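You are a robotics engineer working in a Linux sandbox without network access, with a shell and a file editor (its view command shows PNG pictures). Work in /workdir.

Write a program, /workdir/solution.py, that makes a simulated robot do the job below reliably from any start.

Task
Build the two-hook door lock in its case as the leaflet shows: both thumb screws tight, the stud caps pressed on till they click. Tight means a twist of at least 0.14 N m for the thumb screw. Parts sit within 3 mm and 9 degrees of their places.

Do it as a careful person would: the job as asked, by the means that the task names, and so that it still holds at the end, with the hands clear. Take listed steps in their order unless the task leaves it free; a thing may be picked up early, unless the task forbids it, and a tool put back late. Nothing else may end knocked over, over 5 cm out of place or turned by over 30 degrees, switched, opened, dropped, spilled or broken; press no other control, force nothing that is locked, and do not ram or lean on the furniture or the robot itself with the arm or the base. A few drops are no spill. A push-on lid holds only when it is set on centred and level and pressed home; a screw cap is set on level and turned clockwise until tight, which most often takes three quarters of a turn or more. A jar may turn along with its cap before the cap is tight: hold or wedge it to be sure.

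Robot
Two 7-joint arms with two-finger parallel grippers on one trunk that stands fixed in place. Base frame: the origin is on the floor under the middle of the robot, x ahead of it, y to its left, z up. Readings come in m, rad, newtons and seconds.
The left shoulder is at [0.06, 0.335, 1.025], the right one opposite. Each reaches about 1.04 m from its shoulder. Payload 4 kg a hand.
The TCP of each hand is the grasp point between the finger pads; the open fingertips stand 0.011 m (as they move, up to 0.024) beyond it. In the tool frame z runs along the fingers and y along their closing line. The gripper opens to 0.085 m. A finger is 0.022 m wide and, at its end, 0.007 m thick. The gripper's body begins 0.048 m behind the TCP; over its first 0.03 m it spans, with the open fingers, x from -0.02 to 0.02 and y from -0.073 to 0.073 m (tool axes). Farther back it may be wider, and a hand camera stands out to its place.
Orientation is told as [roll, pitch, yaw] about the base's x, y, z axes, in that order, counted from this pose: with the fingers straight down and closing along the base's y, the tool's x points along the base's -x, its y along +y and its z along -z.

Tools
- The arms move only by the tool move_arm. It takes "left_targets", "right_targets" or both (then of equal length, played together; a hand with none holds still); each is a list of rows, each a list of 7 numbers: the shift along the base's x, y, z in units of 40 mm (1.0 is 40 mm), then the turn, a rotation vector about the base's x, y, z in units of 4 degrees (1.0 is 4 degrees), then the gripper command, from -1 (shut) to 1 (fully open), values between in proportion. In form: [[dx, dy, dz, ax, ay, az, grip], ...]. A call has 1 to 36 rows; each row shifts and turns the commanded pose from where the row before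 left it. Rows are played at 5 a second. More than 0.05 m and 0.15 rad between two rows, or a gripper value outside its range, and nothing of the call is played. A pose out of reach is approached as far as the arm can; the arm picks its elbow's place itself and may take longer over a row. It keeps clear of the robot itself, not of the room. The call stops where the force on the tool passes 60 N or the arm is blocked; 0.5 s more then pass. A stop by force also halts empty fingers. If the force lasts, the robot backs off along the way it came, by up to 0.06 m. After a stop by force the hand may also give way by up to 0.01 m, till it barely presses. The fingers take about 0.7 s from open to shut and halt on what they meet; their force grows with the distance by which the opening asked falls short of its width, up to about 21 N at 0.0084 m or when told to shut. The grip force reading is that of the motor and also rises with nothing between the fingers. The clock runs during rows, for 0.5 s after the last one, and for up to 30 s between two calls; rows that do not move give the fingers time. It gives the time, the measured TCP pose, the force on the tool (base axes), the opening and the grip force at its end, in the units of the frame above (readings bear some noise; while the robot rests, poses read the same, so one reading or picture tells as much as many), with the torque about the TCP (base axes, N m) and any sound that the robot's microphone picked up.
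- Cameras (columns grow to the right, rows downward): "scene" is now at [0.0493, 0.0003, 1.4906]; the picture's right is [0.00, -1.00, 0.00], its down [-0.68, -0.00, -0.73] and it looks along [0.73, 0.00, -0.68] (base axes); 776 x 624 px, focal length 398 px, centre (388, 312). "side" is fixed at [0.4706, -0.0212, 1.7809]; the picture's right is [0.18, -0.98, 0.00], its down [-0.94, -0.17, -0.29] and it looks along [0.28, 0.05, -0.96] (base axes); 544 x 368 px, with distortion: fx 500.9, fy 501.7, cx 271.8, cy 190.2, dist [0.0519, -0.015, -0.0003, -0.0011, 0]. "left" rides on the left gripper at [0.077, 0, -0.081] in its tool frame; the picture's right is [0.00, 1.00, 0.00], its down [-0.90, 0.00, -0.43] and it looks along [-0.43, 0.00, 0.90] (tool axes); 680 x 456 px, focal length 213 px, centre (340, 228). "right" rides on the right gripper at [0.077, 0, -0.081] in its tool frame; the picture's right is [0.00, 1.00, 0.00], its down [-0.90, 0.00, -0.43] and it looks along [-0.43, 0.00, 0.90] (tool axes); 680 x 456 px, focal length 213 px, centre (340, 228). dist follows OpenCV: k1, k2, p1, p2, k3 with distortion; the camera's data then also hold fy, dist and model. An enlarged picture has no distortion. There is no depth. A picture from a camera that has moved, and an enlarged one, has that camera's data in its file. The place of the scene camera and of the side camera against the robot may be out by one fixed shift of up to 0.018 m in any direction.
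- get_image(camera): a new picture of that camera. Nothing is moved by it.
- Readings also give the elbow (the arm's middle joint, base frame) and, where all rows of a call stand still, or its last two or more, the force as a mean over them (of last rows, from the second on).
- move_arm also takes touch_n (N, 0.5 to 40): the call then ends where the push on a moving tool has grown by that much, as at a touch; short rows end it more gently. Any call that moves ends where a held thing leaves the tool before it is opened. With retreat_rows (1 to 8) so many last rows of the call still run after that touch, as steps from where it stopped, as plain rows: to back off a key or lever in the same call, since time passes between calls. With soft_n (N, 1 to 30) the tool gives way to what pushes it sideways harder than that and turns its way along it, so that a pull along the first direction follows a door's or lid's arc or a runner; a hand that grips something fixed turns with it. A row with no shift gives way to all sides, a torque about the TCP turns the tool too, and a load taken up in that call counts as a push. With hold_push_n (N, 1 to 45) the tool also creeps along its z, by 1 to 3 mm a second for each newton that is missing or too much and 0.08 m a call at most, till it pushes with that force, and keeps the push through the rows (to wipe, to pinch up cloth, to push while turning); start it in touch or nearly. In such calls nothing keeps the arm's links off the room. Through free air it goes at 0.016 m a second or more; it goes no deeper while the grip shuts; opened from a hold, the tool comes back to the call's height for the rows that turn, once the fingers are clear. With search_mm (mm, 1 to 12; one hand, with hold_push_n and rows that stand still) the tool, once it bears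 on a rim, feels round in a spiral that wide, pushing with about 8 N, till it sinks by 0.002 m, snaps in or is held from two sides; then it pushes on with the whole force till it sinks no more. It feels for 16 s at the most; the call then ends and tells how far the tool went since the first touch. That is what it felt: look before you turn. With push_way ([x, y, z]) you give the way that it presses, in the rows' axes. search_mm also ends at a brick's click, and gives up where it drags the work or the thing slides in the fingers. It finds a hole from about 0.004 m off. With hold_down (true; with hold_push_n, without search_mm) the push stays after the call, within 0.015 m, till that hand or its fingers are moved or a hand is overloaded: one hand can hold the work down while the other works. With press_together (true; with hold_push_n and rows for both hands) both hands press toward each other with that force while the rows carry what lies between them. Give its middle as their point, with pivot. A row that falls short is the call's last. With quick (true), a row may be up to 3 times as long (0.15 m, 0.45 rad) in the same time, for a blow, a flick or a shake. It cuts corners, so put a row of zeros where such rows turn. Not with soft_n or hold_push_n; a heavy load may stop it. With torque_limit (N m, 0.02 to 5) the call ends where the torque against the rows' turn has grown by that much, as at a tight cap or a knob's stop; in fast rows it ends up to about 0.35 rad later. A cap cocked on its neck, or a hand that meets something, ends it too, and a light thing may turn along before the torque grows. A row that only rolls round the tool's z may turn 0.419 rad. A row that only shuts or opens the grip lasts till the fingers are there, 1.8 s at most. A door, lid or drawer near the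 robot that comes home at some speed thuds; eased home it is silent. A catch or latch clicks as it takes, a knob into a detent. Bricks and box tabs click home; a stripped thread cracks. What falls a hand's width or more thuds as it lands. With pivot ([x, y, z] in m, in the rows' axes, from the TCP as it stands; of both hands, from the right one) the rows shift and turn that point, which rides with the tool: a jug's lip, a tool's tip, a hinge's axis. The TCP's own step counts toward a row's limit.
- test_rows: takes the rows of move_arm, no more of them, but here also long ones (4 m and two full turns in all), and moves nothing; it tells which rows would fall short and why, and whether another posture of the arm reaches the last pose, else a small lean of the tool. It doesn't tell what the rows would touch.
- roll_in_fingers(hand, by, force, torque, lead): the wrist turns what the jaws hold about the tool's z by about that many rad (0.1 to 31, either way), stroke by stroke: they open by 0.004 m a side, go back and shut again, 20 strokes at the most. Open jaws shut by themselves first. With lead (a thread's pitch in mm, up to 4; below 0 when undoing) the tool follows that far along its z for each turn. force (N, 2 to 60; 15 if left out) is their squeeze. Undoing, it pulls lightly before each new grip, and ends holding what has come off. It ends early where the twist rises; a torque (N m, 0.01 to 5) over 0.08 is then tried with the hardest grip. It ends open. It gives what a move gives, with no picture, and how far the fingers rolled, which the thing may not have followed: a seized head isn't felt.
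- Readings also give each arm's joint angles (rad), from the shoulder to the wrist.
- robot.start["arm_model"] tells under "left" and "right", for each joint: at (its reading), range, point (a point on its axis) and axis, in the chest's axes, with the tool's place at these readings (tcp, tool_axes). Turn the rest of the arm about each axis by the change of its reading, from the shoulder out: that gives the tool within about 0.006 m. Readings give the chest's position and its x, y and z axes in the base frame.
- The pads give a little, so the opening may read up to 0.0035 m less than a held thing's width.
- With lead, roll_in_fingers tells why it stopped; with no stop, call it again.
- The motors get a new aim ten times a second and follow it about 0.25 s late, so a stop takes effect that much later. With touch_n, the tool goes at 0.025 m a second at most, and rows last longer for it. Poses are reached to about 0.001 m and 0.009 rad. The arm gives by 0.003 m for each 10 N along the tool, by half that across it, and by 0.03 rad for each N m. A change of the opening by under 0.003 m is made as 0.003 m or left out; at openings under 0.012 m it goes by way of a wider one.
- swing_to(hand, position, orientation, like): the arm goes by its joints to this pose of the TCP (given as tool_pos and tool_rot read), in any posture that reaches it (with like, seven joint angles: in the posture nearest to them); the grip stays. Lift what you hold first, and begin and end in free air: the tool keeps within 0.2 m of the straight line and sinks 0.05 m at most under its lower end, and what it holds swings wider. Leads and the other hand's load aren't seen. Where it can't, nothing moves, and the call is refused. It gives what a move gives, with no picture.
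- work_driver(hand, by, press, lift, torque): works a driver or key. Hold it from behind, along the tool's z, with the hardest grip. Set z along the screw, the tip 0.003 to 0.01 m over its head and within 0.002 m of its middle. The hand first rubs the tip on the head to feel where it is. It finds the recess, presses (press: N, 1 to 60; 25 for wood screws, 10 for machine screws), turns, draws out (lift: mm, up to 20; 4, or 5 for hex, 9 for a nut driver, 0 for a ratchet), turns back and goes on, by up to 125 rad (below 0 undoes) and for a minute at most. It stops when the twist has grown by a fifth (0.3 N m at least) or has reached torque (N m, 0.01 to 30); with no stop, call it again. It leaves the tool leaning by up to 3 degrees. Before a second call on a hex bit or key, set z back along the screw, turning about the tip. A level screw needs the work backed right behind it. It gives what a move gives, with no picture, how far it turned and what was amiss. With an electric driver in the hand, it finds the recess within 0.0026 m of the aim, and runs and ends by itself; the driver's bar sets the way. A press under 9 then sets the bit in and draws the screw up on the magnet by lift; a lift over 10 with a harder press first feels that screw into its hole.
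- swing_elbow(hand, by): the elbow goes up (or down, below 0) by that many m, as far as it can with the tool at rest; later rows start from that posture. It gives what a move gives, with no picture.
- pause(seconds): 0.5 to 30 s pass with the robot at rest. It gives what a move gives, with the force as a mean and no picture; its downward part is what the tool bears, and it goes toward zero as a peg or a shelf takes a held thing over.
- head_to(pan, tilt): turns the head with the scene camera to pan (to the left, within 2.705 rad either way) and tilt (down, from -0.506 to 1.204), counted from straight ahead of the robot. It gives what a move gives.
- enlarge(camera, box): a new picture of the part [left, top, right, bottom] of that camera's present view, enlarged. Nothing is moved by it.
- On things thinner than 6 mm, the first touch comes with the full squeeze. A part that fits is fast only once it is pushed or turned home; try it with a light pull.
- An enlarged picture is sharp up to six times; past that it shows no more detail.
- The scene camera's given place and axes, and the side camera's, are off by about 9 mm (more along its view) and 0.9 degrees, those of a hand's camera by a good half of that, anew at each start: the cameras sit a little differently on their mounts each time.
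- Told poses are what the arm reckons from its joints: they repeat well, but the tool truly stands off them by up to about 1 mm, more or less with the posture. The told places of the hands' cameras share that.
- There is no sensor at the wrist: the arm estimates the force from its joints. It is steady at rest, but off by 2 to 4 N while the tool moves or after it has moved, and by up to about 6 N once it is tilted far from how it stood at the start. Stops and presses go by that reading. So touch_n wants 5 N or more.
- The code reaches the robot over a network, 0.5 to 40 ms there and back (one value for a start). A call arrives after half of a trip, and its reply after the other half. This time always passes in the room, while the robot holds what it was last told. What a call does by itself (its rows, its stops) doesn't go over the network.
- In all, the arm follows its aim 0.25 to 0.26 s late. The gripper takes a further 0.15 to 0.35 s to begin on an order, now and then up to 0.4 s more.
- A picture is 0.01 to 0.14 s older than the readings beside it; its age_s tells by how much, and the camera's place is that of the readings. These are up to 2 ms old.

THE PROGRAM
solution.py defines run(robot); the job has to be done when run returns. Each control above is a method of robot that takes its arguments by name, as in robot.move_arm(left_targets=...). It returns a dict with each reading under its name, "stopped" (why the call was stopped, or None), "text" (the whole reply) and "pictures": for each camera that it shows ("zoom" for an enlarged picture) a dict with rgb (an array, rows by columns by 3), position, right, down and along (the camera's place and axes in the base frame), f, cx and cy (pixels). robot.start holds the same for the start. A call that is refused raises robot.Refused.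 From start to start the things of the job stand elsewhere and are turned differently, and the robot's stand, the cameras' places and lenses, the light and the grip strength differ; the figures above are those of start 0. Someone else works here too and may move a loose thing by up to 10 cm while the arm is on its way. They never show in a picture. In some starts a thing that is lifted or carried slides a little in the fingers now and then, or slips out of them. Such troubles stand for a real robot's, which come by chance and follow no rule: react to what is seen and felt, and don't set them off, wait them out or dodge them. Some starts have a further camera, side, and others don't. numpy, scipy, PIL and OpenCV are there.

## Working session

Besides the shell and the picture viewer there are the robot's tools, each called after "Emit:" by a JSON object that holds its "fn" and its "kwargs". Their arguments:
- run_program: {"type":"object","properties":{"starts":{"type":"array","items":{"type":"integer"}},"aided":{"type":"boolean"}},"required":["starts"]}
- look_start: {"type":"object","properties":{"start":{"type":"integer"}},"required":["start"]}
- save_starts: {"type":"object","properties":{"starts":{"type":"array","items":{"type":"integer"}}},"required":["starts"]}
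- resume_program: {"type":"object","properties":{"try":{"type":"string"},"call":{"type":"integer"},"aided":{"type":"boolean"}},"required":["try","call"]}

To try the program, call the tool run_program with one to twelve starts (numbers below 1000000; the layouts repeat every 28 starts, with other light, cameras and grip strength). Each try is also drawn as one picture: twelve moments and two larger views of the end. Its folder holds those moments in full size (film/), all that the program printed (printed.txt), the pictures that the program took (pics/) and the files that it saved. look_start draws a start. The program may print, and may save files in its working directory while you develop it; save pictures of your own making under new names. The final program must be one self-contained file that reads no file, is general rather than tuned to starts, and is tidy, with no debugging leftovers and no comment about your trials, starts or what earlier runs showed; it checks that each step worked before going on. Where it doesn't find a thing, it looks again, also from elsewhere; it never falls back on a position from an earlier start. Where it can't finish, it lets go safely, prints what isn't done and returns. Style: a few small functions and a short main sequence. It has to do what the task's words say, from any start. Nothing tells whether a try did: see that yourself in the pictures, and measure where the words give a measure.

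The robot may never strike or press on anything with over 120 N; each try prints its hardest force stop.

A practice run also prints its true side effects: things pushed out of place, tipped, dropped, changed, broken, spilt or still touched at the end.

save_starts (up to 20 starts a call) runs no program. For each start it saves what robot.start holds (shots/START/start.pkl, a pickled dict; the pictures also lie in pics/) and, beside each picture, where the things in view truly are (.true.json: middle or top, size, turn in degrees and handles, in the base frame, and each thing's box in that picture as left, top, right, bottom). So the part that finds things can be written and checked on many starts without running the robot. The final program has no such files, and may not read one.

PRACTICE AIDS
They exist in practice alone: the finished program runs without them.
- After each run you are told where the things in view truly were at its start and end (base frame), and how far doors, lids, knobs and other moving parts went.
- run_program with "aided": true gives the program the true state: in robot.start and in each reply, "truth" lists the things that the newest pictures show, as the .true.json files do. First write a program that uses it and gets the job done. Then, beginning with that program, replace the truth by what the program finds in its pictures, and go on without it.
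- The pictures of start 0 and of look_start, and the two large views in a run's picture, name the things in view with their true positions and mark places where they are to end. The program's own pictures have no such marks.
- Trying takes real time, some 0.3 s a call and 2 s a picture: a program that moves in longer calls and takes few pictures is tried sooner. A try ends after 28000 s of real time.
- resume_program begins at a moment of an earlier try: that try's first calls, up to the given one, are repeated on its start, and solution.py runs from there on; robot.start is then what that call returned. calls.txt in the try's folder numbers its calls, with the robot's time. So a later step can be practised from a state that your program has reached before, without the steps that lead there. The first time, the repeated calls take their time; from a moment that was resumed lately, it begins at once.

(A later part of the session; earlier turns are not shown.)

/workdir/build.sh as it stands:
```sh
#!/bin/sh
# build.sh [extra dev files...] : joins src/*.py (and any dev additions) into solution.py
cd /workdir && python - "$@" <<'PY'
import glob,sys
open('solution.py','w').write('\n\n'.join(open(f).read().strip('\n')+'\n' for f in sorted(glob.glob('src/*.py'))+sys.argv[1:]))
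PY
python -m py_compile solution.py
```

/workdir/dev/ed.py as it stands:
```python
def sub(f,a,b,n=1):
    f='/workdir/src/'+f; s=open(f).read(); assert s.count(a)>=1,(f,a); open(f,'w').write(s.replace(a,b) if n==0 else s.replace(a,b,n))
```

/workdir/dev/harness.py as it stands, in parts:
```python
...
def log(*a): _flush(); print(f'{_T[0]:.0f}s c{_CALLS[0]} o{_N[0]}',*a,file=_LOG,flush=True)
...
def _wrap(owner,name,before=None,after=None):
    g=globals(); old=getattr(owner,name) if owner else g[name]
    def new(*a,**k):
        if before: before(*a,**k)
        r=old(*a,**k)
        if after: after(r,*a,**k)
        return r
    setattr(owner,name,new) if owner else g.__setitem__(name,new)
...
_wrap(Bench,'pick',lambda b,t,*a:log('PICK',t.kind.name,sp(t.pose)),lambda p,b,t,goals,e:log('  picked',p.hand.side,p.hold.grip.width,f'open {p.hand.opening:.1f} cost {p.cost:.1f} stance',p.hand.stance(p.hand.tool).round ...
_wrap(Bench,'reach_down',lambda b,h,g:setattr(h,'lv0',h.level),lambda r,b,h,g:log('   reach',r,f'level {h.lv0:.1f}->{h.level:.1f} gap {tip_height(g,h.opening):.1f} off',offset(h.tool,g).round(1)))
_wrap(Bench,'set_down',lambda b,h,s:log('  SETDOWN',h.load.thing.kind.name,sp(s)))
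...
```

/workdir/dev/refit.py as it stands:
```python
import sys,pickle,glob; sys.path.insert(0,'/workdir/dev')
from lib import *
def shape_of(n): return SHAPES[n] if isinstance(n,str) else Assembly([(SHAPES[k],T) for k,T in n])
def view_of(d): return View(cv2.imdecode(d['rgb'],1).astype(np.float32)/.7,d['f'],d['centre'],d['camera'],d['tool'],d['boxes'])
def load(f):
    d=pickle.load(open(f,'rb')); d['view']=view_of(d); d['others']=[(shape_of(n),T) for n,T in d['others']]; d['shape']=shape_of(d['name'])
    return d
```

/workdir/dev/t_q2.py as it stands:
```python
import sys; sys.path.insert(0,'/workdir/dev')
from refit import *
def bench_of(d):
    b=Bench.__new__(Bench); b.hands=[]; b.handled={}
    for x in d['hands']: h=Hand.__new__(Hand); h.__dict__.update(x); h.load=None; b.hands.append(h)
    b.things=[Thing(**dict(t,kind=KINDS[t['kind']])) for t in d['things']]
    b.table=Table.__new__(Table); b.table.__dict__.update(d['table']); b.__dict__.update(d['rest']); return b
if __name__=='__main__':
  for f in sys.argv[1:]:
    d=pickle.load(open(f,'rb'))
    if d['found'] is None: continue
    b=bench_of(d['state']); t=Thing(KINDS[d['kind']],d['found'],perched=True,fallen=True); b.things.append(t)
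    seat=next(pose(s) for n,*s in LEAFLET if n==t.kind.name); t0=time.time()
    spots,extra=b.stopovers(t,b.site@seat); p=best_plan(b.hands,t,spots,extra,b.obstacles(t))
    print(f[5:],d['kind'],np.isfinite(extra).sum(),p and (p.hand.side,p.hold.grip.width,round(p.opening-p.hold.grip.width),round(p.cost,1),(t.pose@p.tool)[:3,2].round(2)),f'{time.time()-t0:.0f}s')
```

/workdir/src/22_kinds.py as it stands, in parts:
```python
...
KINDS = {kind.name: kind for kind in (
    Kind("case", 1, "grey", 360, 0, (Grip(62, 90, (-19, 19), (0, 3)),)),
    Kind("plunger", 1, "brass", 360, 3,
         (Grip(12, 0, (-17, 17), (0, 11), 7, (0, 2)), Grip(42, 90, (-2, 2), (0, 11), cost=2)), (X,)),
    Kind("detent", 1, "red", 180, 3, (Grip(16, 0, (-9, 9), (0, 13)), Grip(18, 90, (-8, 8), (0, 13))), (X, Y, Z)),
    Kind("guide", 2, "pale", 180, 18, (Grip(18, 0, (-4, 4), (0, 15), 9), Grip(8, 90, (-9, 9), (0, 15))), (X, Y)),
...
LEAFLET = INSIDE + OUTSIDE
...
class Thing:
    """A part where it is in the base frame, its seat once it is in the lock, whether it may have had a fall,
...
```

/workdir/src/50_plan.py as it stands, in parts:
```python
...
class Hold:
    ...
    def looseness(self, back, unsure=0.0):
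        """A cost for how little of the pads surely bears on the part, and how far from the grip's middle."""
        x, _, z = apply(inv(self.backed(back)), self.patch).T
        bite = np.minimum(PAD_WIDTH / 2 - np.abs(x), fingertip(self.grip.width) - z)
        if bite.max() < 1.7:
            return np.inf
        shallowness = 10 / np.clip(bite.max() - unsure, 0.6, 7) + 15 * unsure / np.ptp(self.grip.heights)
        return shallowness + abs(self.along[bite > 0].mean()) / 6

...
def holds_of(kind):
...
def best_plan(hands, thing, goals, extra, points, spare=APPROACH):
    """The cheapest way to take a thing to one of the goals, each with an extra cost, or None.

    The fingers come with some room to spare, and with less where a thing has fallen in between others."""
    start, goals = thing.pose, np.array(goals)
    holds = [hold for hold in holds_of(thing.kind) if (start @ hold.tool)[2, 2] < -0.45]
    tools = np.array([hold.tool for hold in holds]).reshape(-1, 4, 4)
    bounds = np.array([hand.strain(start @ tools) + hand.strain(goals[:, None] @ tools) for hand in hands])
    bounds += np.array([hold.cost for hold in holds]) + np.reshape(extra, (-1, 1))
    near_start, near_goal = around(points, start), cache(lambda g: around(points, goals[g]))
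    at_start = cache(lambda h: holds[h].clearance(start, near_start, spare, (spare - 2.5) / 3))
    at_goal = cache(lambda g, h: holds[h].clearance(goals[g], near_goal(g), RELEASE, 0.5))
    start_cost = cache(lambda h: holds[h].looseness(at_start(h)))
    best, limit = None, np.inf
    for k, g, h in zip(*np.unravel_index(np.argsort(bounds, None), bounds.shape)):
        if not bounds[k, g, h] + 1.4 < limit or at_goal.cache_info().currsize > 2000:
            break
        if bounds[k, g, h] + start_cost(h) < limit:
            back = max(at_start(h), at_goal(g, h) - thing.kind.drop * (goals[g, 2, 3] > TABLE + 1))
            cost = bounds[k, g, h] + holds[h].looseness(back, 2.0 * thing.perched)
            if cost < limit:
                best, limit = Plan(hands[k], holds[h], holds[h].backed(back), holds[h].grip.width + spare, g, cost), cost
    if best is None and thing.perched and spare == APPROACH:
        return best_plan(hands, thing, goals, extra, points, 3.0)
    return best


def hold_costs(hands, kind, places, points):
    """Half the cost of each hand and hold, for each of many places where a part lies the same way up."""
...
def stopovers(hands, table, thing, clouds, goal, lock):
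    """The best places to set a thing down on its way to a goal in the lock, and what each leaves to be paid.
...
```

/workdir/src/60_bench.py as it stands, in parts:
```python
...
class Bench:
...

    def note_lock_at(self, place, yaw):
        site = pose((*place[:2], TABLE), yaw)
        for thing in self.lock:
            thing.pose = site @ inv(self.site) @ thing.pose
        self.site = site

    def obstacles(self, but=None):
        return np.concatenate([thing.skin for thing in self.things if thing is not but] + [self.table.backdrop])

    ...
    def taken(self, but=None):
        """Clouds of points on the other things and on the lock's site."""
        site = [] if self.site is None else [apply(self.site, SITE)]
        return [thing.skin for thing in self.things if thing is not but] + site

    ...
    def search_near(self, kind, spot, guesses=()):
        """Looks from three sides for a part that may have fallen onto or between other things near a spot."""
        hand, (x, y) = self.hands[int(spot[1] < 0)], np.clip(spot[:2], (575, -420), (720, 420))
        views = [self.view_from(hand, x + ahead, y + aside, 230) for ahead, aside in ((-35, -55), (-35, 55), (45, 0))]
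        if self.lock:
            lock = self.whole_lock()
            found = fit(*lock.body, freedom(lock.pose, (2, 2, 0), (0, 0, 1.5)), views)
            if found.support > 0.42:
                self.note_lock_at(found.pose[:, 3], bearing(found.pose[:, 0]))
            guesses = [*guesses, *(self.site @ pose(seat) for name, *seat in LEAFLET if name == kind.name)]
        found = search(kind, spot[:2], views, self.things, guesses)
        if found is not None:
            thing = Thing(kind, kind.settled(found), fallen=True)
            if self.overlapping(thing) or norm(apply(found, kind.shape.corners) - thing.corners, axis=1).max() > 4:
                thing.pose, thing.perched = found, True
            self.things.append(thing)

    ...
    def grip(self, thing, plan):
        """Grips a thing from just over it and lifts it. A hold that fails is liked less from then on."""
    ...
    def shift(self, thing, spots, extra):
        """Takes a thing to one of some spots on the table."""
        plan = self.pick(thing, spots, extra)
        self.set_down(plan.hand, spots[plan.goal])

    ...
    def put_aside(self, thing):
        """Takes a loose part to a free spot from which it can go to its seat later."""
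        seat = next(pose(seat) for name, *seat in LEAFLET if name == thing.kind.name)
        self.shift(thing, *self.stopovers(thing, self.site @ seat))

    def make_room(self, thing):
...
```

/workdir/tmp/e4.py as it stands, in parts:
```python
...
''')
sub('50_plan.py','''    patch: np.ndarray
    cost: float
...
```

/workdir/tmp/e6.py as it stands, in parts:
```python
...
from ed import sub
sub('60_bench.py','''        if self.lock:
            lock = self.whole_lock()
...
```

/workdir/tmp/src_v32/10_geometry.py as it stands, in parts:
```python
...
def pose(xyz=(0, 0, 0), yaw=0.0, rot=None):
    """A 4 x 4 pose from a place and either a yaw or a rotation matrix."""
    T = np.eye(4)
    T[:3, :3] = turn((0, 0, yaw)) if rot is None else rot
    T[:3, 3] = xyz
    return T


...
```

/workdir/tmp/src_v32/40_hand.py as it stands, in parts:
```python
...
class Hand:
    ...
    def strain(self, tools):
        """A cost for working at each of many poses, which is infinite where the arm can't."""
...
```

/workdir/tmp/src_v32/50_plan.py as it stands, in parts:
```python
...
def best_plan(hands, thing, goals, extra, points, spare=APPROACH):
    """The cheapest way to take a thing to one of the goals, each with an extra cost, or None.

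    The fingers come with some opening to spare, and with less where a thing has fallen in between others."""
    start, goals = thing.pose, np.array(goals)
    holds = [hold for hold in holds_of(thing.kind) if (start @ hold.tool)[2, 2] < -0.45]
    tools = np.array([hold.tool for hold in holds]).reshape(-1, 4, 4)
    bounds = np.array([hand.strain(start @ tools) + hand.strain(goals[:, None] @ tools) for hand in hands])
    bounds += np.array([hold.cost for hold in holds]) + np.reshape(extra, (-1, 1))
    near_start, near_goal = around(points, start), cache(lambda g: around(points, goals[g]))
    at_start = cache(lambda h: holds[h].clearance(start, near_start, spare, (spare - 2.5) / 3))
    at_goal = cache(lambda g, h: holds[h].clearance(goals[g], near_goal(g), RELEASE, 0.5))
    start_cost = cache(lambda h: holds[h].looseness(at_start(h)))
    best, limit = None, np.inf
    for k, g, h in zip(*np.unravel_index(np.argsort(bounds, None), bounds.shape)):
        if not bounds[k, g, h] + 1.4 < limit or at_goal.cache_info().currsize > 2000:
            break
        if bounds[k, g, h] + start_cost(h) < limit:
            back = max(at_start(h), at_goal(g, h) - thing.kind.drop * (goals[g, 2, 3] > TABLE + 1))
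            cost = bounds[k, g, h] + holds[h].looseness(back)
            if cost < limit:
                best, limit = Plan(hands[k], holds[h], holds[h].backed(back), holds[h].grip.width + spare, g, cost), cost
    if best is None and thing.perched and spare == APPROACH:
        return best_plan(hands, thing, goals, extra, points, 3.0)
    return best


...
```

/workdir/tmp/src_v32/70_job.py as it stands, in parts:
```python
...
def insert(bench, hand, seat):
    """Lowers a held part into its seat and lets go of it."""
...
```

```bash
cd /workdir && cat > tmp/dbg.py <<'EOF'
import sys; sys.path.insert(0,'/workdir/dev')
from t_q2 import *
for f in ('runs/024_start1/q040.pkl','runs/024_start6/q043.pkl'):
    d=pickle.load(open(f,'rb')); b=bench_of(d['state']); t=Thing(KINDS[d['kind']],d['found'],perched=True,fallen=True); b.things.append(t)
    c=hold_costs(b.hands,t.kind,t.pose[None],np.concatenate(b.taken(t)))[0]; H=holds_of(t.kind)
    print(t.kind.name,t.upright,np.isfinite(c).sum(1),sorted({(H[h].grip.width,round(float(c[:,h].min()))) for h in np.flatnonzero(np.isfinite(c).any(0))})[:20])
    c=hold_costs(b.hands,t.kind,t.pose[None],b.obstacles(t))[0]; print(np.isfinite(c).sum(1))
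    seat=next(pose(s) for n,*s in LEAFLET if n==t.kind.name)
    lock = np.concatenate([other.skin for other in b.lock] + [b.table.backdrop])
    g=hold_costs(b.hands,t.kind,(b.site@seat)[None],lock)[0]; print('goal',np.isfinite(g).sum(1),[x.kind.name for x in b.lock])
EOF
python tmp/dbg.py
```

```text
guide False [15 16] [(18, 4), (18, 5), (18, 8)]
[15 16]
goal [0 0] ['case', 'plunger', 'detent', 'guide']
cover True [ 38 173] [(6, 5), (6, 6), (6, 7), (6, 8), (6, 9), (6, 10), (58, 2), (58, 3), (58, 4), (58, 5), (58, 6), (58, 7), (58, 8), (58, 9), (58, 10)]
[ 38 173]
goal [ 34 218] ['case', 'plunger', 'hub', 'hook', 'faceplate']
```

```bash
cd /workdir && python - <<'EOF'
import sys; sys.path.insert(0,'dev')
from ed import sub
sub('50_plan.py',"15 * unsure","20 * unsure")
B='60_bench.py'
sub(B,'''        seat = next(pose(seat) for name, *seat in LEAFLET if name == thing.kind.name)
        self.shift(thing, *self.stopovers(thing, self.site @ seat))
''','''        self.shift(thing, *self.stopovers(thing, self.vacancies(thing.kind)[0]))
''')
sub(B,'''    def note_lock_at(''','''    def vacancies(self, kind):
        """Where the seats are that still wait for parts of a kind."""
        seats = [self.site @ pose(seat) for name, *seat in LEAFLET if name == kind.name]
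        return seats[sum(thing.kind is kind for thing in self.lock):]

    def note_lock_at(''')
sub(B,"guesses = [*guesses, *(self.site @ pose(seat) for name, *seat in LEAFLET if name == kind.name)]","guesses = [*guesses, *self.vacancies(kind)]")
sub('../dev/t_q2.py',"b.stopovers(t,b.site@seat)","b.stopovers(t,b.vacancies(t.kind)[0])")
EOF
python dev/t_q2.py runs/024_start1/q0{28,40}.pkl runs/024_start6/q0{43,46}.pkl runs/024_start8/q008.pkl
```

```text
024_start1/q028.pkl guide 200 ('left', 8, 7, np.float64(12.9), array([ 0.15,  0.47, -0.87])) 7s
024_start1/q040.pkl guide 200 ('right', 18, 3, np.float64(28.7), array([-0.11,  0.43, -0.9 ])) 6s
024_start6/q043.pkl cover 104 ('right', 58, 7, np.float64(36.8), array([-0.19, -0.01, -0.98])) 1s
024_start6/q046.pkl cover 115 ('right', 58, 7, np.float64(37.7), array([-0.19, -0.01, -0.98])) 1s
024_start8/q008.pkl cover 4 ('right', 6, 7, np.float64(20.9), array([ 0.19, -0.03, -0.98])) 1s
```

```bash
cd /workdir && python - <<'EOF'
import sys; sys.path.insert(0,'dev')
from ed import sub
P='50_plan.py'
sub(P,"    start, goals = thing.pose, np.array(goals)\n","    start, goals, unsure = thing.pose, np.array(goals), 2.0 * thing.perched\n")
sub(P,"holds[h].looseness(at_start(h)))","holds[h].looseness(at_start(h), unsure))")
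sub(P,"looseness(back, 2.0 * thing.perched)","looseness(back, unsure)")
EOF
python dev/t_q2.py runs/024_start1/q0{08,17,28,40,42,46}.pkl runs/024_start6/q0{32,43,46}.pkl runs/024_start8/q008.pkl runs/024_start3/q0{06,29,48}.pkl
```

```text
024_start1/q008.pkl plunger 200 ('right', 12, 7, np.float64(8.4), array([ 0.02, -0.06, -1.  ])) 2s
024_start1/q017.pkl detent 200 ('left', 18, 7, np.float64(6.8), array([ 0.01, -0.05, -1.  ])) 4s
024_start1/q028.pkl guide 200 ('left', 8, 7, np.float64(12.9), array([ 0.15,  0.47, -0.87])) 4s
024_start1/q040.pkl guide 200 ('right', 18, 3, np.float64(28.7), array([-0.11,  0.43, -0.9 ])) 5s
024_start1/q042.pkl hub 200 ('left', 34.8, 7, np.float64(15.6), array([ 0.31, -0.05, -0.95])) 2s
024_start1/q046.pkl hub 200 ('left', 23.8, 7, np.float64(10.8), array([-0.13,  0.01, -0.99])) 2s
024_start6/q032.pkl faceplate 200 ('right', 4, 7, np.float64(8.0), array([-0.15, -0.01, -0.99])) 1s
024_start6/q043.pkl cover 104 ('right', 58, 7, np.float64(36.8), array([-0.19, -0.01, -0.98])) 2s
024_start6/q046.pkl cover 115 ('right', 58, 7, np.float64(37.7), array([-0.19, -0.01, -0.98])) 1s
024_start8/q008.pkl cover 4 ('right', 6, 7, np.float64(20.9), array([ 0.19, -0.03, -0.98])) 1s
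024_start3/q006.pkl hub 200 ('left', 5, 7, np.float64(20.1), array([ 0.  , -0.01, -1.  ])) 2s
024_start3/q029.pkl spindle 200 ('right', 8, 7, np.float64(14.9), array([ 0.36,  0.33, -0.87])) 1s
024_start3/q048.pkl cylinder 200 ('right', 17, 7, np.float64(5.7), array([-0.  ,  0.01, -1.  ])) 4s
```

```bash
cd /workdir && cat > tmp/dbg.py <<'EOF'
import sys; sys.path.insert(0,'/workdir/dev')
from t_q2 import *
f='runs/024_start6/q043.pkl'
d=pickle.load(open(f,'rb')); b=bench_of(d['state']); t=Thing(KINDS[d['kind']],d['found'],perched=True,fallen=True); b.things.append(t)
spots,extra=b.stopovers(t,b.vacancies(t.kind)[0]); print(np.sort(extra)[::10].round(1)); print(spots[np.argsort(extra)[::10],:2,3].round())
for h in holds_of(t.kind):
    if h.grip.width>50: h.cost+=100
p=best_plan(b.hands,t,spots,extra,b.obstacles(t)); print(p.hand.side,p.cost,p.hold.grip.width,extra[p.goal],spots[p.goal][:2,3],p.hand.strain((spots[p.goal]@p.tool)[None]),p.hand.strain((t.pose@p.tool)[None]))
EOF
python tmp/dbg.py
```

```text
[ 5.4  7.6  8.7  9.4  9.9 10.3 10.7 10.9 17.5 20.4 23.4]
[[580.  60.]
 [600.  40.]
 [560.  40.]
 [580.  20.]
 [660. -20.]
 [620.  60.]
 [560. 120.]
 [600.  20.]
 [720. 280.]
 [700. 240.]
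 [720. 260.]]
right 17.377380220088046 6 5.36423095083287 [580.  60.] [0.56] [0.21]
```

```bash
cd /workdir && cp tmp/src_v32/50_plan.py src/50_plan.py && python - <<'EOF'
import sys; sys.path.insert(0,'dev')
from ed import sub
P='50_plan.py'
sub(P,"    bounds += np.array([hold.cost for hold in holds]) + np.reshape(extra, (-1, 1))\n",
"    bounds += np.array([hold.cost + 40 * thing.perched / np.ptp(hold.grip.heights) for hold in holds])\n    bounds += np.reshape(extra, (-1, 1))\n")
sub(P,"    The fingers come with some opening to spare, and with less where a thing has fallen in between others.",
"    A thing that has fallen onto others is best taken by tall faces, and if need be with little opening to spare.")
EOF
python dev/t_q2.py runs/024_start1/q0{08,40,42}.pkl runs/024_start6/q0{32,43,46}.pkl runs/024_start8/q008.pkl runs/024_start3/q0{06,29}.pkl; python dev/mock.py 0 3 2>&1 | tail -8
```

```text
024_start1/q008.pkl plunger 200 ('right', 12, 7, np.float64(8.3), array([ 0.02, -0.06, -1.  ])) 2s
024_start1/q040.pkl guide 200 ('right', 18, 3, np.float64(17.1), array([-0.11,  0.43, -0.9 ])) 5s
024_start1/q042.pkl hub 200 ('left', 34.8, 7, np.float64(13.1), array([ 0.31, -0.05, -0.95])) 2s
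024_start6/q032.pkl faceplate 200 ('right', 4, 7, np.float64(8.0), array([-0.15, -0.01, -0.99])) 1s
024_start6/q043.pkl cover 104 ('right', 6, 7, np.float64(17.4), array([-0.03, -0.06, -1.  ])) 1s
024_start6/q046.pkl cover 115 ('right', 6, 7, np.float64(17.5), array([-0.03, -0.07, -1.  ])) 1s
024_start8/q008.pkl cover 4 ('right', 6, 7, np.float64(20.9), array([ 0.19, -0.03, -0.98])) 1s
024_start3/q006.pkl hub 200 ('left', 5, 7, np.float64(18.8), array([ 0.  , -0.01, -1.  ])) 2s
024_start3/q029.pkl spindle 200 ('right', 8, 7, np.float64(13.4), array([ 0.36,  0.33, -0.87])) 1s
The lock is built.
0 site [610.  40.] -90 guid:l18/0/4>TABLE face:r4/0/6>TABLE case:r62/-30/11>TABLE plun:l12/0/2 dete:l18/0/3 guid:l18/0/2 guid:l18/0/2 hub:l34.8/0/3 hook:l22/0/2 hook:l22/0/4 bar:l13/1/2 face:r4/0/1 cove:l6/-10/12 scre:l19.8/0/1 scre:r19.8/0/1 back:r48/10/3 spin:r8/20/4 leve:r19/0/1 cyli:r17/0/1 hand:r14/0/1 cap:l14/0/1 cap:r14/10/3 robot 849s cpu 30s {('plunger', 'faceplate'), ('case', 0), ('cover', 4), ('guide', 'handle'), ('case', 'detent'), ('bar', 3), ('case', 2), ('hub', 'cover'), ('handle', 7), ('guide', 4), ('hub', 'backplate'), ('cover', 'cap'), ('handle', 0), ('backplate', 1), ('rack', 'cover'), ('case', 'hook'), ('hook', 'cap'), ('hook', 'bar'), ('backplate', 3), ('cover', 1), ('cover', 'cylinder'), ('spindle', 'cylinder'), ('cover', 'screw'), ('cover', 'backplate'), ('detent', 'backplate'), ('detent', 4), ('bar', 0), ('case', 'bar'), ('lever', 3), ('hook', 'backplate'), ('hook', 4), ('guide', 'cover'), ('handle', 4), ('faceplate', 4), ('bar', 'handle'), ('guide', 'backplate'), ('case', 'cylinder'), ('case', 'screw'), ('case', 'backplate'), ('case', 4), ('stand', 'spindle'), ('case', 'spindle'), ('handle', 'cap'), ('hub', 3), ('backplate', 'lever'), ('bar', 4), ('plunger',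 'cover'), ('backplate', 0), ('detent', 'cover'), ('plunger', 1), ('plunger', 'cylinder'), ('hook', 'cover'), ('faceplate', 'cover'), ('plunger', 'backplate'), ('backplate', 'handle'), ('faceplate', 1), ('bar', 'cap'), ('case', 'cover'), ('cover', 3), ('hook', 3), ('backplate', 4), ('case', 1), ('faceplate', 3), ('bar', 'cover'), ('case', 'hub'), ('cover', 5), ('hub', 0), ('lever', 4), ('bar', 'backplate'), ('case', 3), ('hook', 'faceplate'), ('hub', 'bar'), ('backplate', 'cap'), ('table', 0), ('case', 'guide'), ('case', 5), ('handle', 1), ('screw', 5), ('cover', 'lever'), ('spindle', 'lever'), ('case', 'faceplate'), ('rack', 'bar'), ('cover', 0), ('hub', 4), ('case', 'plunger'), ('faceplate', 0), ('handle', 3), ('cover', 'handle'), ('hook', 'handle'), ('rack', 4), ('lever', 'cylinder'), ('bar', 1)}
The lock is built.
3 site [600.   0.] 100 hook:l22/0/4>TABLE case:l62/0/4>TABLE plun:l12/0/2 dete:l16/0/1 guid:l18/0/2 guid:l18/0/3 hub:l34.8/-10/6 hook:l22/0/2 hook:l22/0/3 bar:l13/-0/2 face:l4/0/1 cove:l58/-17/7 scre:r19.8/0/1 scre:r19.8/0/2 back:r48/0/1 spin:r8/10/3 leve:r19/0/1 cyli:r17/0/1 hand:r14/0/2 cap:r14/0/1 cap:r14/-20/6 robot 758s cpu 22s {('plunger', 'faceplate'), ('bar', 'backplate'), ('case', 0), ('backplate', 0), ('case', 3), ('faceplate', 5), ('backplate', 3), ('hook', 'bar'), ('detent', 'cover'), ('handle', 8), ('plunger', 1), ('plunger', 'cylinder'), ('hook', 'faceplate'), ('hub', 'bar'), ('hook', 'cover'), ('cover', 1), ('cover', 'cylinder'), ('cover', 4), ('backplate', 'cap'), ('faceplate', 'cover'), ('guide', 'handle'), ('cover', 'screw'), ('cover', 'backplate'), ('detent', 1), ('case', 'detent'), ('detent', 'backplate'), ('case', 'bar'), ('backplate', 'handle'), ('case', 2), ('hook', 'backplate'), ('case', 'guide'), ('lever', 3), ('case', 5), ('guide',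 'cover'), ('hub', 'cover'), ('handle', 4), ('faceplate', 4), ('case', 8), ('handle', 1), ('cover', 'lever'), ('spindle', 'lever'), ('case', 'faceplate'), ('rack', 'bar'), ('case', 'cover'), ('cover', 0), ('cover', 3), ('hub', 4), ('hub', 'backplate'), ('guide', 'backplate'), ('case', 'plunger'), ('cover', 'cap'), ('backplate', 4), ('case', 1), ('faceplate', 3), ('case', 'screw'), ('case', 'backplate'), ('case', 4), ('rack', 'cover'), ('bar', 'cover'), ('backplate', 1), ('handle', 0), ('case', 'hub'), ('handle', 3), ('case', 'hook'), ('cover', 'handle'), ('stand', 'spindle'), ('cover', 8), ('case', 'spindle'), ('handle', 'cap'), ('hook', 'handle'), ('hub', 3), ('backplate', 'lever'), ('plunger', 'cover'), ('table', 0)}
```

```bash
cd /workdir && sed -n 30,75p dev/mock.py | cut -c1-220
```

```text
            st=np.array(r[:6])*ROW_UNITS; assert norm(st[:3])<=50 and norm(st[3:])<=8.6,st; assert -1<=r[6]<=1
            s.T[side]=nudge(s.T[side],st); s.o[side]=(r[6]+1)/2*85.2 or G['width']; s.t+=.2
            if CHECK and norm(st)>0: s.check(side)
        s.t+=.5
        return s.reply(**({'heard':'snap'} if k.get('hold_push_n',0)>25 else {}))
    def swing_to(s,hand,position,orientation,like):
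        s.T[hand]=tool_pose(*np.array(position)*1e3,np.degrees(orientation[2])); s.t+=5; return s.reply()
    def roll_in_fingers(s,hand,**k): s.o[hand]=29.6; return s.reply(stopped='rose to the torque asked for')
def fit(shape,guess,spread,views,others=()): return Fit(guess,.8,100)
Hand.look=lambda *a:None
credit=lambda s,f,v:f.evidence
def gauge(h): h.mount=MOUNT[0,h.side]
Hand.gauge_camera=gauge
_feel=Hand.feel
def feel(h,down,stride=2.):
    who=sys._getframe(1).f_code.co_name
    _feel(h,down-{'reach_down':6*(stride==2),'set_down':5,'insert':4,'click_on':4}[who],stride); return stride==2
Hand.feel=feel
def survey(b,afresh=False):
    if b.table: return
    th,top,leaf=FOUND[G['k']]; b.things=[Thing(KINDS[n],T) for n,T in th]; b.table=Table.__new__(Table); b.table.top,b.table.backdrop=top.copy(),leaf
    for h in b.hands: h.bound=max(OWN_HALF_WIDTH,b.table.half_width(h.sign)-60)
Bench.survey=survey
_grip=Bench.grip
def grip(b,t,p):
    G['width']=p.hold.grip.width; s=p.hand.stance(t.pose@p.tool); G['out'].append(f"{t.kind.name[:4]}:{p.hand.side[0]}{p.hold.grip.width:g}/{s[4]:.0f}/{p.cost:.0f}"); _grip(b,t,p)
Bench.grip=grip
_sd=Bench.set_down
def sd(b,h,spot): G['out'][-1]+='>TABLE'+('' if spot[2,2]>.99 else '(lying)'); _sd(b,h,spot)
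Bench.set_down=sd
_bi=Bench.__init__
def bi(b,r): _bi(b,r); G['bench']=b
Bench.__init__=bi
_tg=tighten
def tighten(b,s): G['width']=19.8; _tg(b,s)
CHECK=True
if __name__=='__main__':
    for k in [int(a) for a in sys.argv[1:]] or FOUND:
        G.update(k=k,out=[]); r=Fake(); t0=time.time(); run(r); b=G['bench']
        print(k,'site',b.site[:2,3],f'{bearing(b.site[:,0]):.0f}',' '.join(G['out']),f'robot {r.t:.0f}s cpu {time.time()-t0:.0f}s',r.hits)
```

```bash
cd /workdir && sed -i "s/'reach_down':6\*(stride==2)/'reach_down':9*(stride==2)/" dev/mock.py && sed -i "s/lambda b,h,g:setattr(h,'lv0',h.level),lambda r,b,h,g:log/lambda b,h,g,*a:setattr(h,'lv0',h.level),lambda r,b,h,g,*a:log/" dev/harness.py && cat >> dev/harness.py <<'EOF'
_wrap(Hand,'open_to',None,lambda r,h,o:o==0 and not h.load and log(f'   shut {h.opening:.1f}'))
EOF
python dev/mock.py 0 3 2>&1 | tail -4 | cut -c1-600; ./build.sh dev/harness.py; python -m pyflakes solution.py 2>/dev/null | head
```

```text
The lock is built.
0 site [610.  40.] -90 guid:l18/0/4>TABLE face:r4/0/6>TABLE case:r62/-30/11>TABLE plun:l12/0/2 dete:l18/0/3 guid:l18/0/2 guid:l18/0/2 hub:l34.8/0/3 hook:l22/0/2 hook:l22/0/4 bar:l13/1/2 face:r4/0/1 cove:l6/-10/12 scre:l19.8/0/1 scre:r19.8/0/1 back:r48/10/3 spin:r8/20/4 leve:r19/0/1 cyli:r17/0/1 hand:r14/0/1 cap:l14/0/1 cap:r14/10/3 robot 844s cpu 30s {('case', 3), ('case', 'screw'), ('plunger', 1), ('stand', 'spindle'), ('detent', 4)}
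The lock is built.
3 site [600.   0.] 100 hook:l22/0/4>TABLE case:l62/0/4>TABLE plun:l12/0/2 dete:l16/0/1 guid:l18/0/2 guid:l18/0/3 hub:l34.8/-10/6 hook:l22/0/2 hook:l22/0/3 bar:l13/-0/2 face:l4/0/1 cove:l58/-17/7 scre:r19.8/0/1 scre:r19.8/0/2 back:r48/0/1 spin:r8/10/3 leve:r19/0/1 cyli:r17/0/1 hand:r14/0/2 cap:r14/0/1 cap:r14/-20/6 robot 752s cpu 22s {('case', 'screw'), ('faceplate', 3), ('plunger', 1), ('stand', 'spindle'), ('detent', 1)}
```

Emit:
{"fn": "run_program", "kwargs": {"starts": [22,23,24,25]}}

```text
start 22: the program ran to its end; ended at 1497 s after 641 calls; force stops 0; side effects: none; picture: runs/025_start22/film.png
truly, at the start (base frame, m): lock case middle [0.724, -0.035, 0.754], turned -80.0 degrees; lock hook middle [0.533, 0.065, 0.748], turned 98.0 degrees; guide block middle [0.613, 0.089, 0.748], turned -148.0 degrees; lock hook middle [0.59, 0.334, 0.748], turned 159.0 degrees; guide block middle [0.526, 0.264, 0.748], turned -134.0 degrees; drive hub middle [0.555, 0.215, 0.748], turned 100.0 degrees; strike plunger middle [0.585, 0.15, 0.745], turned -127.0 degrees; detent block middle [0.522, 0.33, 0.747], turned 158.0 degrees; drive bar middle [0.669, 0.198, 0.753], turned -82.0 degrees; faceplate middle [0.553, -0.097, 0.749], turned -105.0 degrees; lock cover middle [0.745, 0.208, 0.764], turned -82.0 degrees; square spindle middle [0.785, -0.355, 0.765], turned -90.0 degrees; backplate middle [0.703, -0.327, 0.744], turned -79.0 degrees; key cylinder middle [0.664, -0.217, 0.751], turned -116.0 degrees; thumb lever middle [0.897, -0.376, 0.748], turned -4.0 degrees; pull handle middle [0.575, -0.35, 0.761], turned -61.0 degrees
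truly, at the end (base frame, m): lock case middle [0.631, -0.06, 0.754], turned 70.0 degrees; lock hook middle [0.629, -0.116, 0.751], turned 70.0 degrees; guide block middle [0.598, -0.083, 0.751], turned -110.0 degrees; lock hook middle [0.668, -0.007, 0.751], turned 70.0 degrees; guide block middle [0.62, -0.023, 0.751], turned 70.0 degrees; drive hub middle [0.63, -0.06, 0.751], turned 70.0 degrees; strike plunger middle [0.64, -0.094, 0.748], turned 70.0 degrees; detent block middle [0.652, -0.038, 0.75], turned -110.0 degrees; drive bar middle [0.619, -0.057, 0.755], turned 70.0 degrees; faceplate middle [0.646, -0.066, 0.752], turned 70.0 degrees; lock cover middle [0.63, -0.06, 0.775], turned 70.0 degrees; square spindle middle [0.636, -0.062, 0.764], turned 160.0 degrees; backplate middle [0.626, -0.058, 0.768], turned 70.0 degrees; key cylinder middle [0.623, -0.09, 0.775], turned -110.0 degrees; thumb lever middle [0.64, -0.052, 0.781], turned 69.0 degrees; pull handle middle [0.614, -0.054, 0.794], turned 70.0 degrees
The lock is built.

start 23: the program ran to its end; ended at 3213 s after 2087 calls; force stops 0; side effects: none; picture: runs/025_start23/film.png
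truly, at the start (base frame, m): lock case middle [0.752, 0.066, 0.754], turned -92.0 degrees; lock hook middle [0.652, 0.187, 0.748], turned -106.0 degrees; guide block middle [0.554, 0.334, 0.748], turned 125.0 degrees; lock hook middle [0.653, 0.08, 0.748], turned -99.0 degrees; guide block middle [0.535, 0.224, 0.748], turned 39.0 degrees; drive hub middle [0.578, 0.273, 0.748], turned 169.0 degrees; strike plunger middle [0.637, 0.418, 0.745], turned -6.0 degrees; detent block middle [0.571, 0.369, 0.747], turned 167.0 degrees; drive bar middle [0.687, 0.314, 0.753], turned -95.0 degrees; faceplate middle [0.547, 0.05, 0.749], turned -90.0 degrees; lock cover middle [0.763, 0.308, 0.764], turned -95.0 degrees; square spindle middle [0.785, -0.255, 0.765], turned -90.0 degrees; backplate middle [0.558, -0.222, 0.744], turned -88.0 degrees; key cylinder middle [0.536, -0.351, 0.751], turned -40.0 degrees; thumb lever middle [0.661, -0.043, 0.748], turned 114.0 degrees; pull handle middle [0.658, -0.192, 0.761], turned 117.0 degrees
truly, at the end (base frame, m): lock case middle [0.551, 0.02, 0.754], turned -80.0 degrees; lock hook middle [0.525, 0.069, 0.751], turned -80.0 degrees; guide block middle [0.569, 0.055, 0.751], turned 101.0 degrees; lock hook middle [0.546, -0.045, 0.751], turned -80.0 degrees; guide block middle [0.58, -0.008, 0.751], turned 100.0 degrees; drive hub middle [0.552, 0.02, 0.751], turned -80.0 degrees; strike plunger middle [0.527, 0.044, 0.748], turned -80.0 degrees; detent block middle [0.546, -0.01, 0.75], turned -80.0 degrees; drive bar middle [0.563, 0.022, 0.755], turned -80.0 degrees; faceplate middle [0.536, 0.017, 0.752], turned -80.0 degrees; lock cover middle [0.554, 0.02, 0.775], turned -80.0 degrees; square spindle middle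 [0.785, -0.255, 0.765], turned -90.0 degrees; backplate middle [0.558, -0.222, 0.744], turned -88.0 degrees; key cylinder middle [0.536, -0.351, 0.751], turned -40.0 degrees; thumb lever middle [0.661, -0.043, 0.748], turned 114.0 degrees; pull handle middle [0.658, -0.192, 0.761], turned 117.0 degrees
Trouble: no hand can take the case there.
Trouble: no hand can take the case there.
Trouble: no hand can take the case there.
Trouble: no hand can take the case there.
Trouble: the faceplate is not as it was.
Trouble: the fingers did not close on the screw.
Trouble: the screw was not found.
Trouble: the screw was not found.
Trouble: the screw was not found.
Trouble: the screw was not found.
Trouble: the screw was not found.
Trouble: the screw was not found.
Trouble: the screw was not found.
Trouble: the screw was not found.
Trouble: the screw was not found.
Not done: fit the screw, tighten the screws, fit the backplate, fit the spindle, fit the lever, fit the cylinder, fit the handle, fit the cap, fit the cap.

start 24: the program ran to its end; ended at 1522 s after 668 calls; force stops 0; side effects: none; picture: runs/025_start24/film.png
truly, at the start (base frame, m): lock case middle [0.669, 0.012, 0.754], turned -93.0 degrees; lock hook middle [0.575, 0.043, 0.748], turned -21.0 degrees; guide block middle [0.611, 0.273, 0.748], turned 56.0 degrees; lock hook middle [0.567, 0.171, 0.748], turned 89.0 degrees; guide block middle [0.699, 0.39, 0.748], turned -111.0 degrees; drive hub middle [0.651, 0.394, 0.748], turned 32.0 degrees; strike plunger middle [0.527, 0.235, 0.745], turned -111.0 degrees; detent block middle [0.572, -0.068, 0.747], turned -71.0 degrees; drive bar middle [0.684, 0.238, 0.753], turned -94.0 degrees; faceplate middle [0.514, -0.072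, 0.749], turned -89.0 degrees; lock cover middle [0.761, 0.234, 0.764], turned -94.0 degrees; square spindle middle [0.785, -0.305, 0.765], turned -90.0 degrees; backplate middle [0.684, -0.165, 0.744], turned -15.0 degrees; key cylinder middle [0.749, -0.254, 0.751], turned -117.0 degrees; thumb lever middle [0.66, -0.368, 0.748], turned -17.0 degrees; pull handle middle [0.56, -0.18, 0.761], turned 95.0 degrees
truly, at the end (base frame, m): lock case middle [0.631, 0.02, 0.754], turned 90.0 degrees; lock hook middle [0.648, 0.083, 0.751], turned 90.0 degrees; guide block middle [0.608, -0.012, 0.751], turned 90.0 degrees; lock hook middle [0.648, -0.033, 0.751], turned 90.0 degrees; guide block middle [0.607, 0.053, 0.751], turned -90.0 degrees; drive hub middle [0.63, 0.02, 0.751], turned 90.0 degrees; strike plunger middle [0.65, -0.008, 0.748], turned 90.0 degrees; detent block middle [0.642, 0.049, 0.75], turned -90.0 degrees; drive bar middle [0.618, 0.021, 0.755], turned 90.0 degrees; faceplate middle [0.647, 0.02, 0.752], turned 90.0 degrees; lock cover middle [0.629, 0.02, 0.775], turned 90.0 degrees; square spindle middle [0.636, 0.02, 0.764], turned 0.0 degrees; backplate middle [0.626, 0.02, 0.768], turned 90.0 degrees; key cylinder middle [0.634, -0.012, 0.775], turned -89.0 degrees; thumb lever middle [0.635, 0.03, 0.781], turned 91.0 degrees; pull handle middle [0.614, 0.02, 0.794], turned -90.0 degrees
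Trouble: the hook slipped out of the fingers.
The lock is built.

start 25: the program ran to its end; ended at 2394 s after 1465 calls; force stops 0; side effects: none; picture: runs/025_start25/film.png
truly, at the start (base frame, m): lock case middle [0.7, -0.05, 0.754], turned -90.0 degrees; lock hook middle [0.567, -0.01, 0.748], turned -144.0 degrees; guide block middle [0.513, 0.087, 0.748], turned -39.0 degrees; lock hook middle [0.575, 0.066, 0.748], turned 85.0 degrees; guide block middle [0.694, 0.358, 0.748], turned -5.0 degrees; drive hub middle [0.533, 0.212, 0.748], turned -86.0 degrees; strike plunger middle [0.667, 0.306, 0.745], turned 113.0 degrees; detent block middle [0.607, 0.224, 0.747], turned 27.0 degrees; drive bar middle [0.688, 0.171, 0.753], turned -92.0 degrees; faceplate middle [0.509, -0.215, 0.749], turned 95.0 degrees; lock cover middle [0.771, 0.208, 0.764], turned 87.0 degrees; square spindle middle [0.785, -0.355, 0.765], turned -90.0 degrees; backplate middle [0.869, -0.383, 0.744], turned -99.0 degrees; key cylinder middle [0.598, -0.241, 0.751], turned 26.0 degrees; thumb lever middle [0.597, -0.356, 0.748], turned 54.0 degrees; pull handle middle [0.67, -0.3, 0.761], turned 110.0 degrees
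truly, at the end (base frame, m): lock case middle [0.631, 0.02, 0.754], turned 110.0 degrees; lock hook middle [0.665, -0.024, 0.751], turned 110.0 degrees; guide block middle [0.62, -0.018, 0.751], turned -69.0 degrees; lock hook middle [0.625, 0.084, 0.751], turned 111.0 degrees; guide block middle [0.598, 0.042, 0.751], turned 110.0 degrees; drive hub middle [0.63, 0.019, 0.751], turned 110.0 degrees; strike plunger middle [0.659, 0.0, 0.748], turned 110.0 degrees; detent block middle [0.631, 0.05, 0.75], turned 109.0 degrees; drive bar middle [0.62, 0.015, 0.755], turned 110.0 degrees; faceplate middle [0.645, 0.025, 0.752], turned 110.0 degrees; lock cover middle [0.629, 0.019, 0.775], turned 110.0 degrees; square spindle middle [0.73, -0.411, 0.761], turned -180.0 degrees; backplate middle [0.869, -0.383, 0.744], turned -99.0 degrees; key cylinder middle [0.598, -0.241, 0.751], turned 26.0 degrees; thumb lever middle [0.597, -0.356, 0.748], turned 54.0 degrees; pull handle middle [0.67, -0.3, 0.761], turned 110.0 degrees
Trouble: no hand can take the backplate.
Trouble: no hand can take the backplate.
Trouble: no hand can take the backplate.
Trouble: no hand can take the backplate.
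Trouble: no hand can take the backplate.
Trouble: no hand can take the backplate.
Trouble: no hand can take the backplate.
Trouble: no hand can take the backplate.
Trouble: no hand can take the backplate.
Trouble: no hand can take the backplate.
Not done: fit the backplate, fit the spindle, fit the lever, fit the cylinder, fit the handle, fit the cap, fit the cap.
```

```bash
cd /workdir; grep -vE "tuck|fit (locate_lock|inspect|likeness|refined|search_near)" runs/025_start23/log.txt | awk '$1+0<330 || ($1+0>1080 && $1+0<1500)' | cut -c1-210 | head -120
```

```text
0s c0 o0 STEP 1 get_ready
25s c16 o0    gauge 0.84
43s c31 o0    gauge 0.83
43s c31 o0 STEP 2 survey
66s c55 o0 SURVEY wanted 22 found 22
66s c55 o0 STEP 3 set_up_case
66s c55 o0 PICK faceplate [552.2  50.3 740. ] [ -0.   -0.  -90.1]
94s c61 o1    fit locate faceplate 0.95 [-0.1  0.3  0.1  0.   0.   0.1]
99s c64 o1    reach True level 0.0->0.0 gap 0.6 off [-0.3 -0.4  0.5  0.1 -0.1 -0.1]
100s c65 o1    shut 3.5
102s c66 o1   picked right 4 open 3.5 cost 6.2 stance [534.  50. 801. -90.   0.   0.] goal [ 740. -360.  740.] [  0.   0. 150.]
102s c66 o1   SETDOWN faceplate [ 740. -360.  740.] [  0.   0. 150.]
114s c72 o2    fit locate_in_hand faceplate 0.94 [-0.3  0.  -0.  -0.  -0.  -0. ] | 0.94 [-0.3  0.   0.2 -0.   0.2 -0.1] | 0.94 [-0.5  0.  -1.2 -0.1 -0.7 -0.1]
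121s c76 o2 PICK case [752.2  65.3 740. ] [ -0.   -0.  -92.2]
143s c85 o3    fit locate case 0.61 [-0.6  0.5 -0.2  0.   0.  -0. ]
143s c85 o3 TROUBLE no hand can take the case there
172s c115 o3 SURVEY wanted ['rack'] found [('rack', '[739.9 311.1 740. ] [ 0.   0.  85.1]')]
172s c115 o3 PICK case [751.6  65.7 739.8] [ -0.   -0.  -92.2]
172s c115 o3 TROUBLE no hand can take the case there
191s c137 o3 SURVEY wanted ['rack'] found [('rack', '[739.3 310.  740. ] [ 0.  0. 85.]')]
191s c137 o3 PICK case [751.6  65.7 739.8] [ -0.   -0.  -92.2]
191s c137 o3 TROUBLE no hand can take the case there
210s c159 o3 PICK case [751.6  65.7 739.8] [ -0.   -0.  -92.2]
210s c159 o3 TROUBLE no hand can take the case there
243s c190 o3 SURVEY wanted 22 found 22
243s c190 o3 PICK case [751.4  65.4 740. ] [ -0.   -0.  -92.2]
271s c197 o4    fit locate case 0.60 [ 0.2  0.5 -0.1  0.   0.  -0.1]
276s c200 o4    reach True level 0.0->0.4 gap 2.4 off [ 0.1 -0.1 -0.1 -0.1  0.1  0. ]
278s c201 o4    shut 62.0
279s c202 o4   picked left 62 open 62.0 cost 10.0 stance [751.  66. 797. 268. -20.  -0.] goal [550.  20. 740.] [  0.   0. -80.]
279s c202 o4   SETDOWN case [550.  20. 740.] [  0.   0. -80.]
282s c204 o5    fit locate_in_hand case 0.59 [ 0.  -0.  -0.2 -0.1  0.3  0. ] | 0.59 [ 0.  -0.  -0.3 -0.2  0.4  0. ] | 0.60 [ 0.2 -0.1 -0.  -0.2  0.5  0.1]
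290s c208 o5 STEP 4 fit_part plunger
290s c208 o5 PICK plunger [638.6 419.  740. ] [ 0.   0.  -6.1]
309s c215 o6    fit locate plunger 0.72 [-1.5 -2.1  0.   0.   0.  -0.8]
315s c218 o6    reach True level 0.4->0.3 gap 6.1 off [ 0.9  0.3 -0.5 -0.1  0.   0.1]
316s c219 o6    shut 12.1
318s c220 o6   picked left 12 open 12.1 cost 2.2 stance [638. 419. 806.  83.   0.  -0.] goal [525.8  45.1 743. ] [  0.   0. -80.]
323s c226 o7    fit locate_in_hand plunger 0.65 [-0.4 -0.1 -0.   0.1  0.1  0.4] | 0.60 [-0.3  0.2 -0.1  0.2  0.5 -0.9] | 0.48 [-0.8  0.2  0.6  0.  -0.2 -0.8]
1114s c693 o73 SURVEY wanted ['screw'] found []
1122s c708 o74 SEARCH screw [564. -49.] found False 69s
1122s c708 o74 TROUBLE the screw was not found
1176s c734 o74 SURVEY wanted ['screw'] found []
1184s c749 o75 SEARCH screw [585. -72.] found False 67s
1241s c779 o75 SURVEY wanted ['screw'] found []
1258s c799 o76 SEARCH screw [539.  89.] found False 67s
1300s c820 o76 SURVEY wanted ['screw'] found []
1308s c835 o77 SEARCH screw [564. -49.] found False 73s
1308s c835 o77 TROUBLE the screw was not found
1360s c861 o77 SURVEY wanted ['screw'] found []
1367s c876 o78 SEARCH screw [585. -72.] found False 59s
1427s c906 o78 SURVEY wanted ['screw'] found []
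1445s c927 o79 SEARCH screw [539.  89.] found False 71s
1487s c948 o79 SURVEY wanted ['screw'] found []
1496s c963 o80 SEARCH screw [564. -49.] found False 58s
1496s c963 o80 TROUBLE the screw was not found
```

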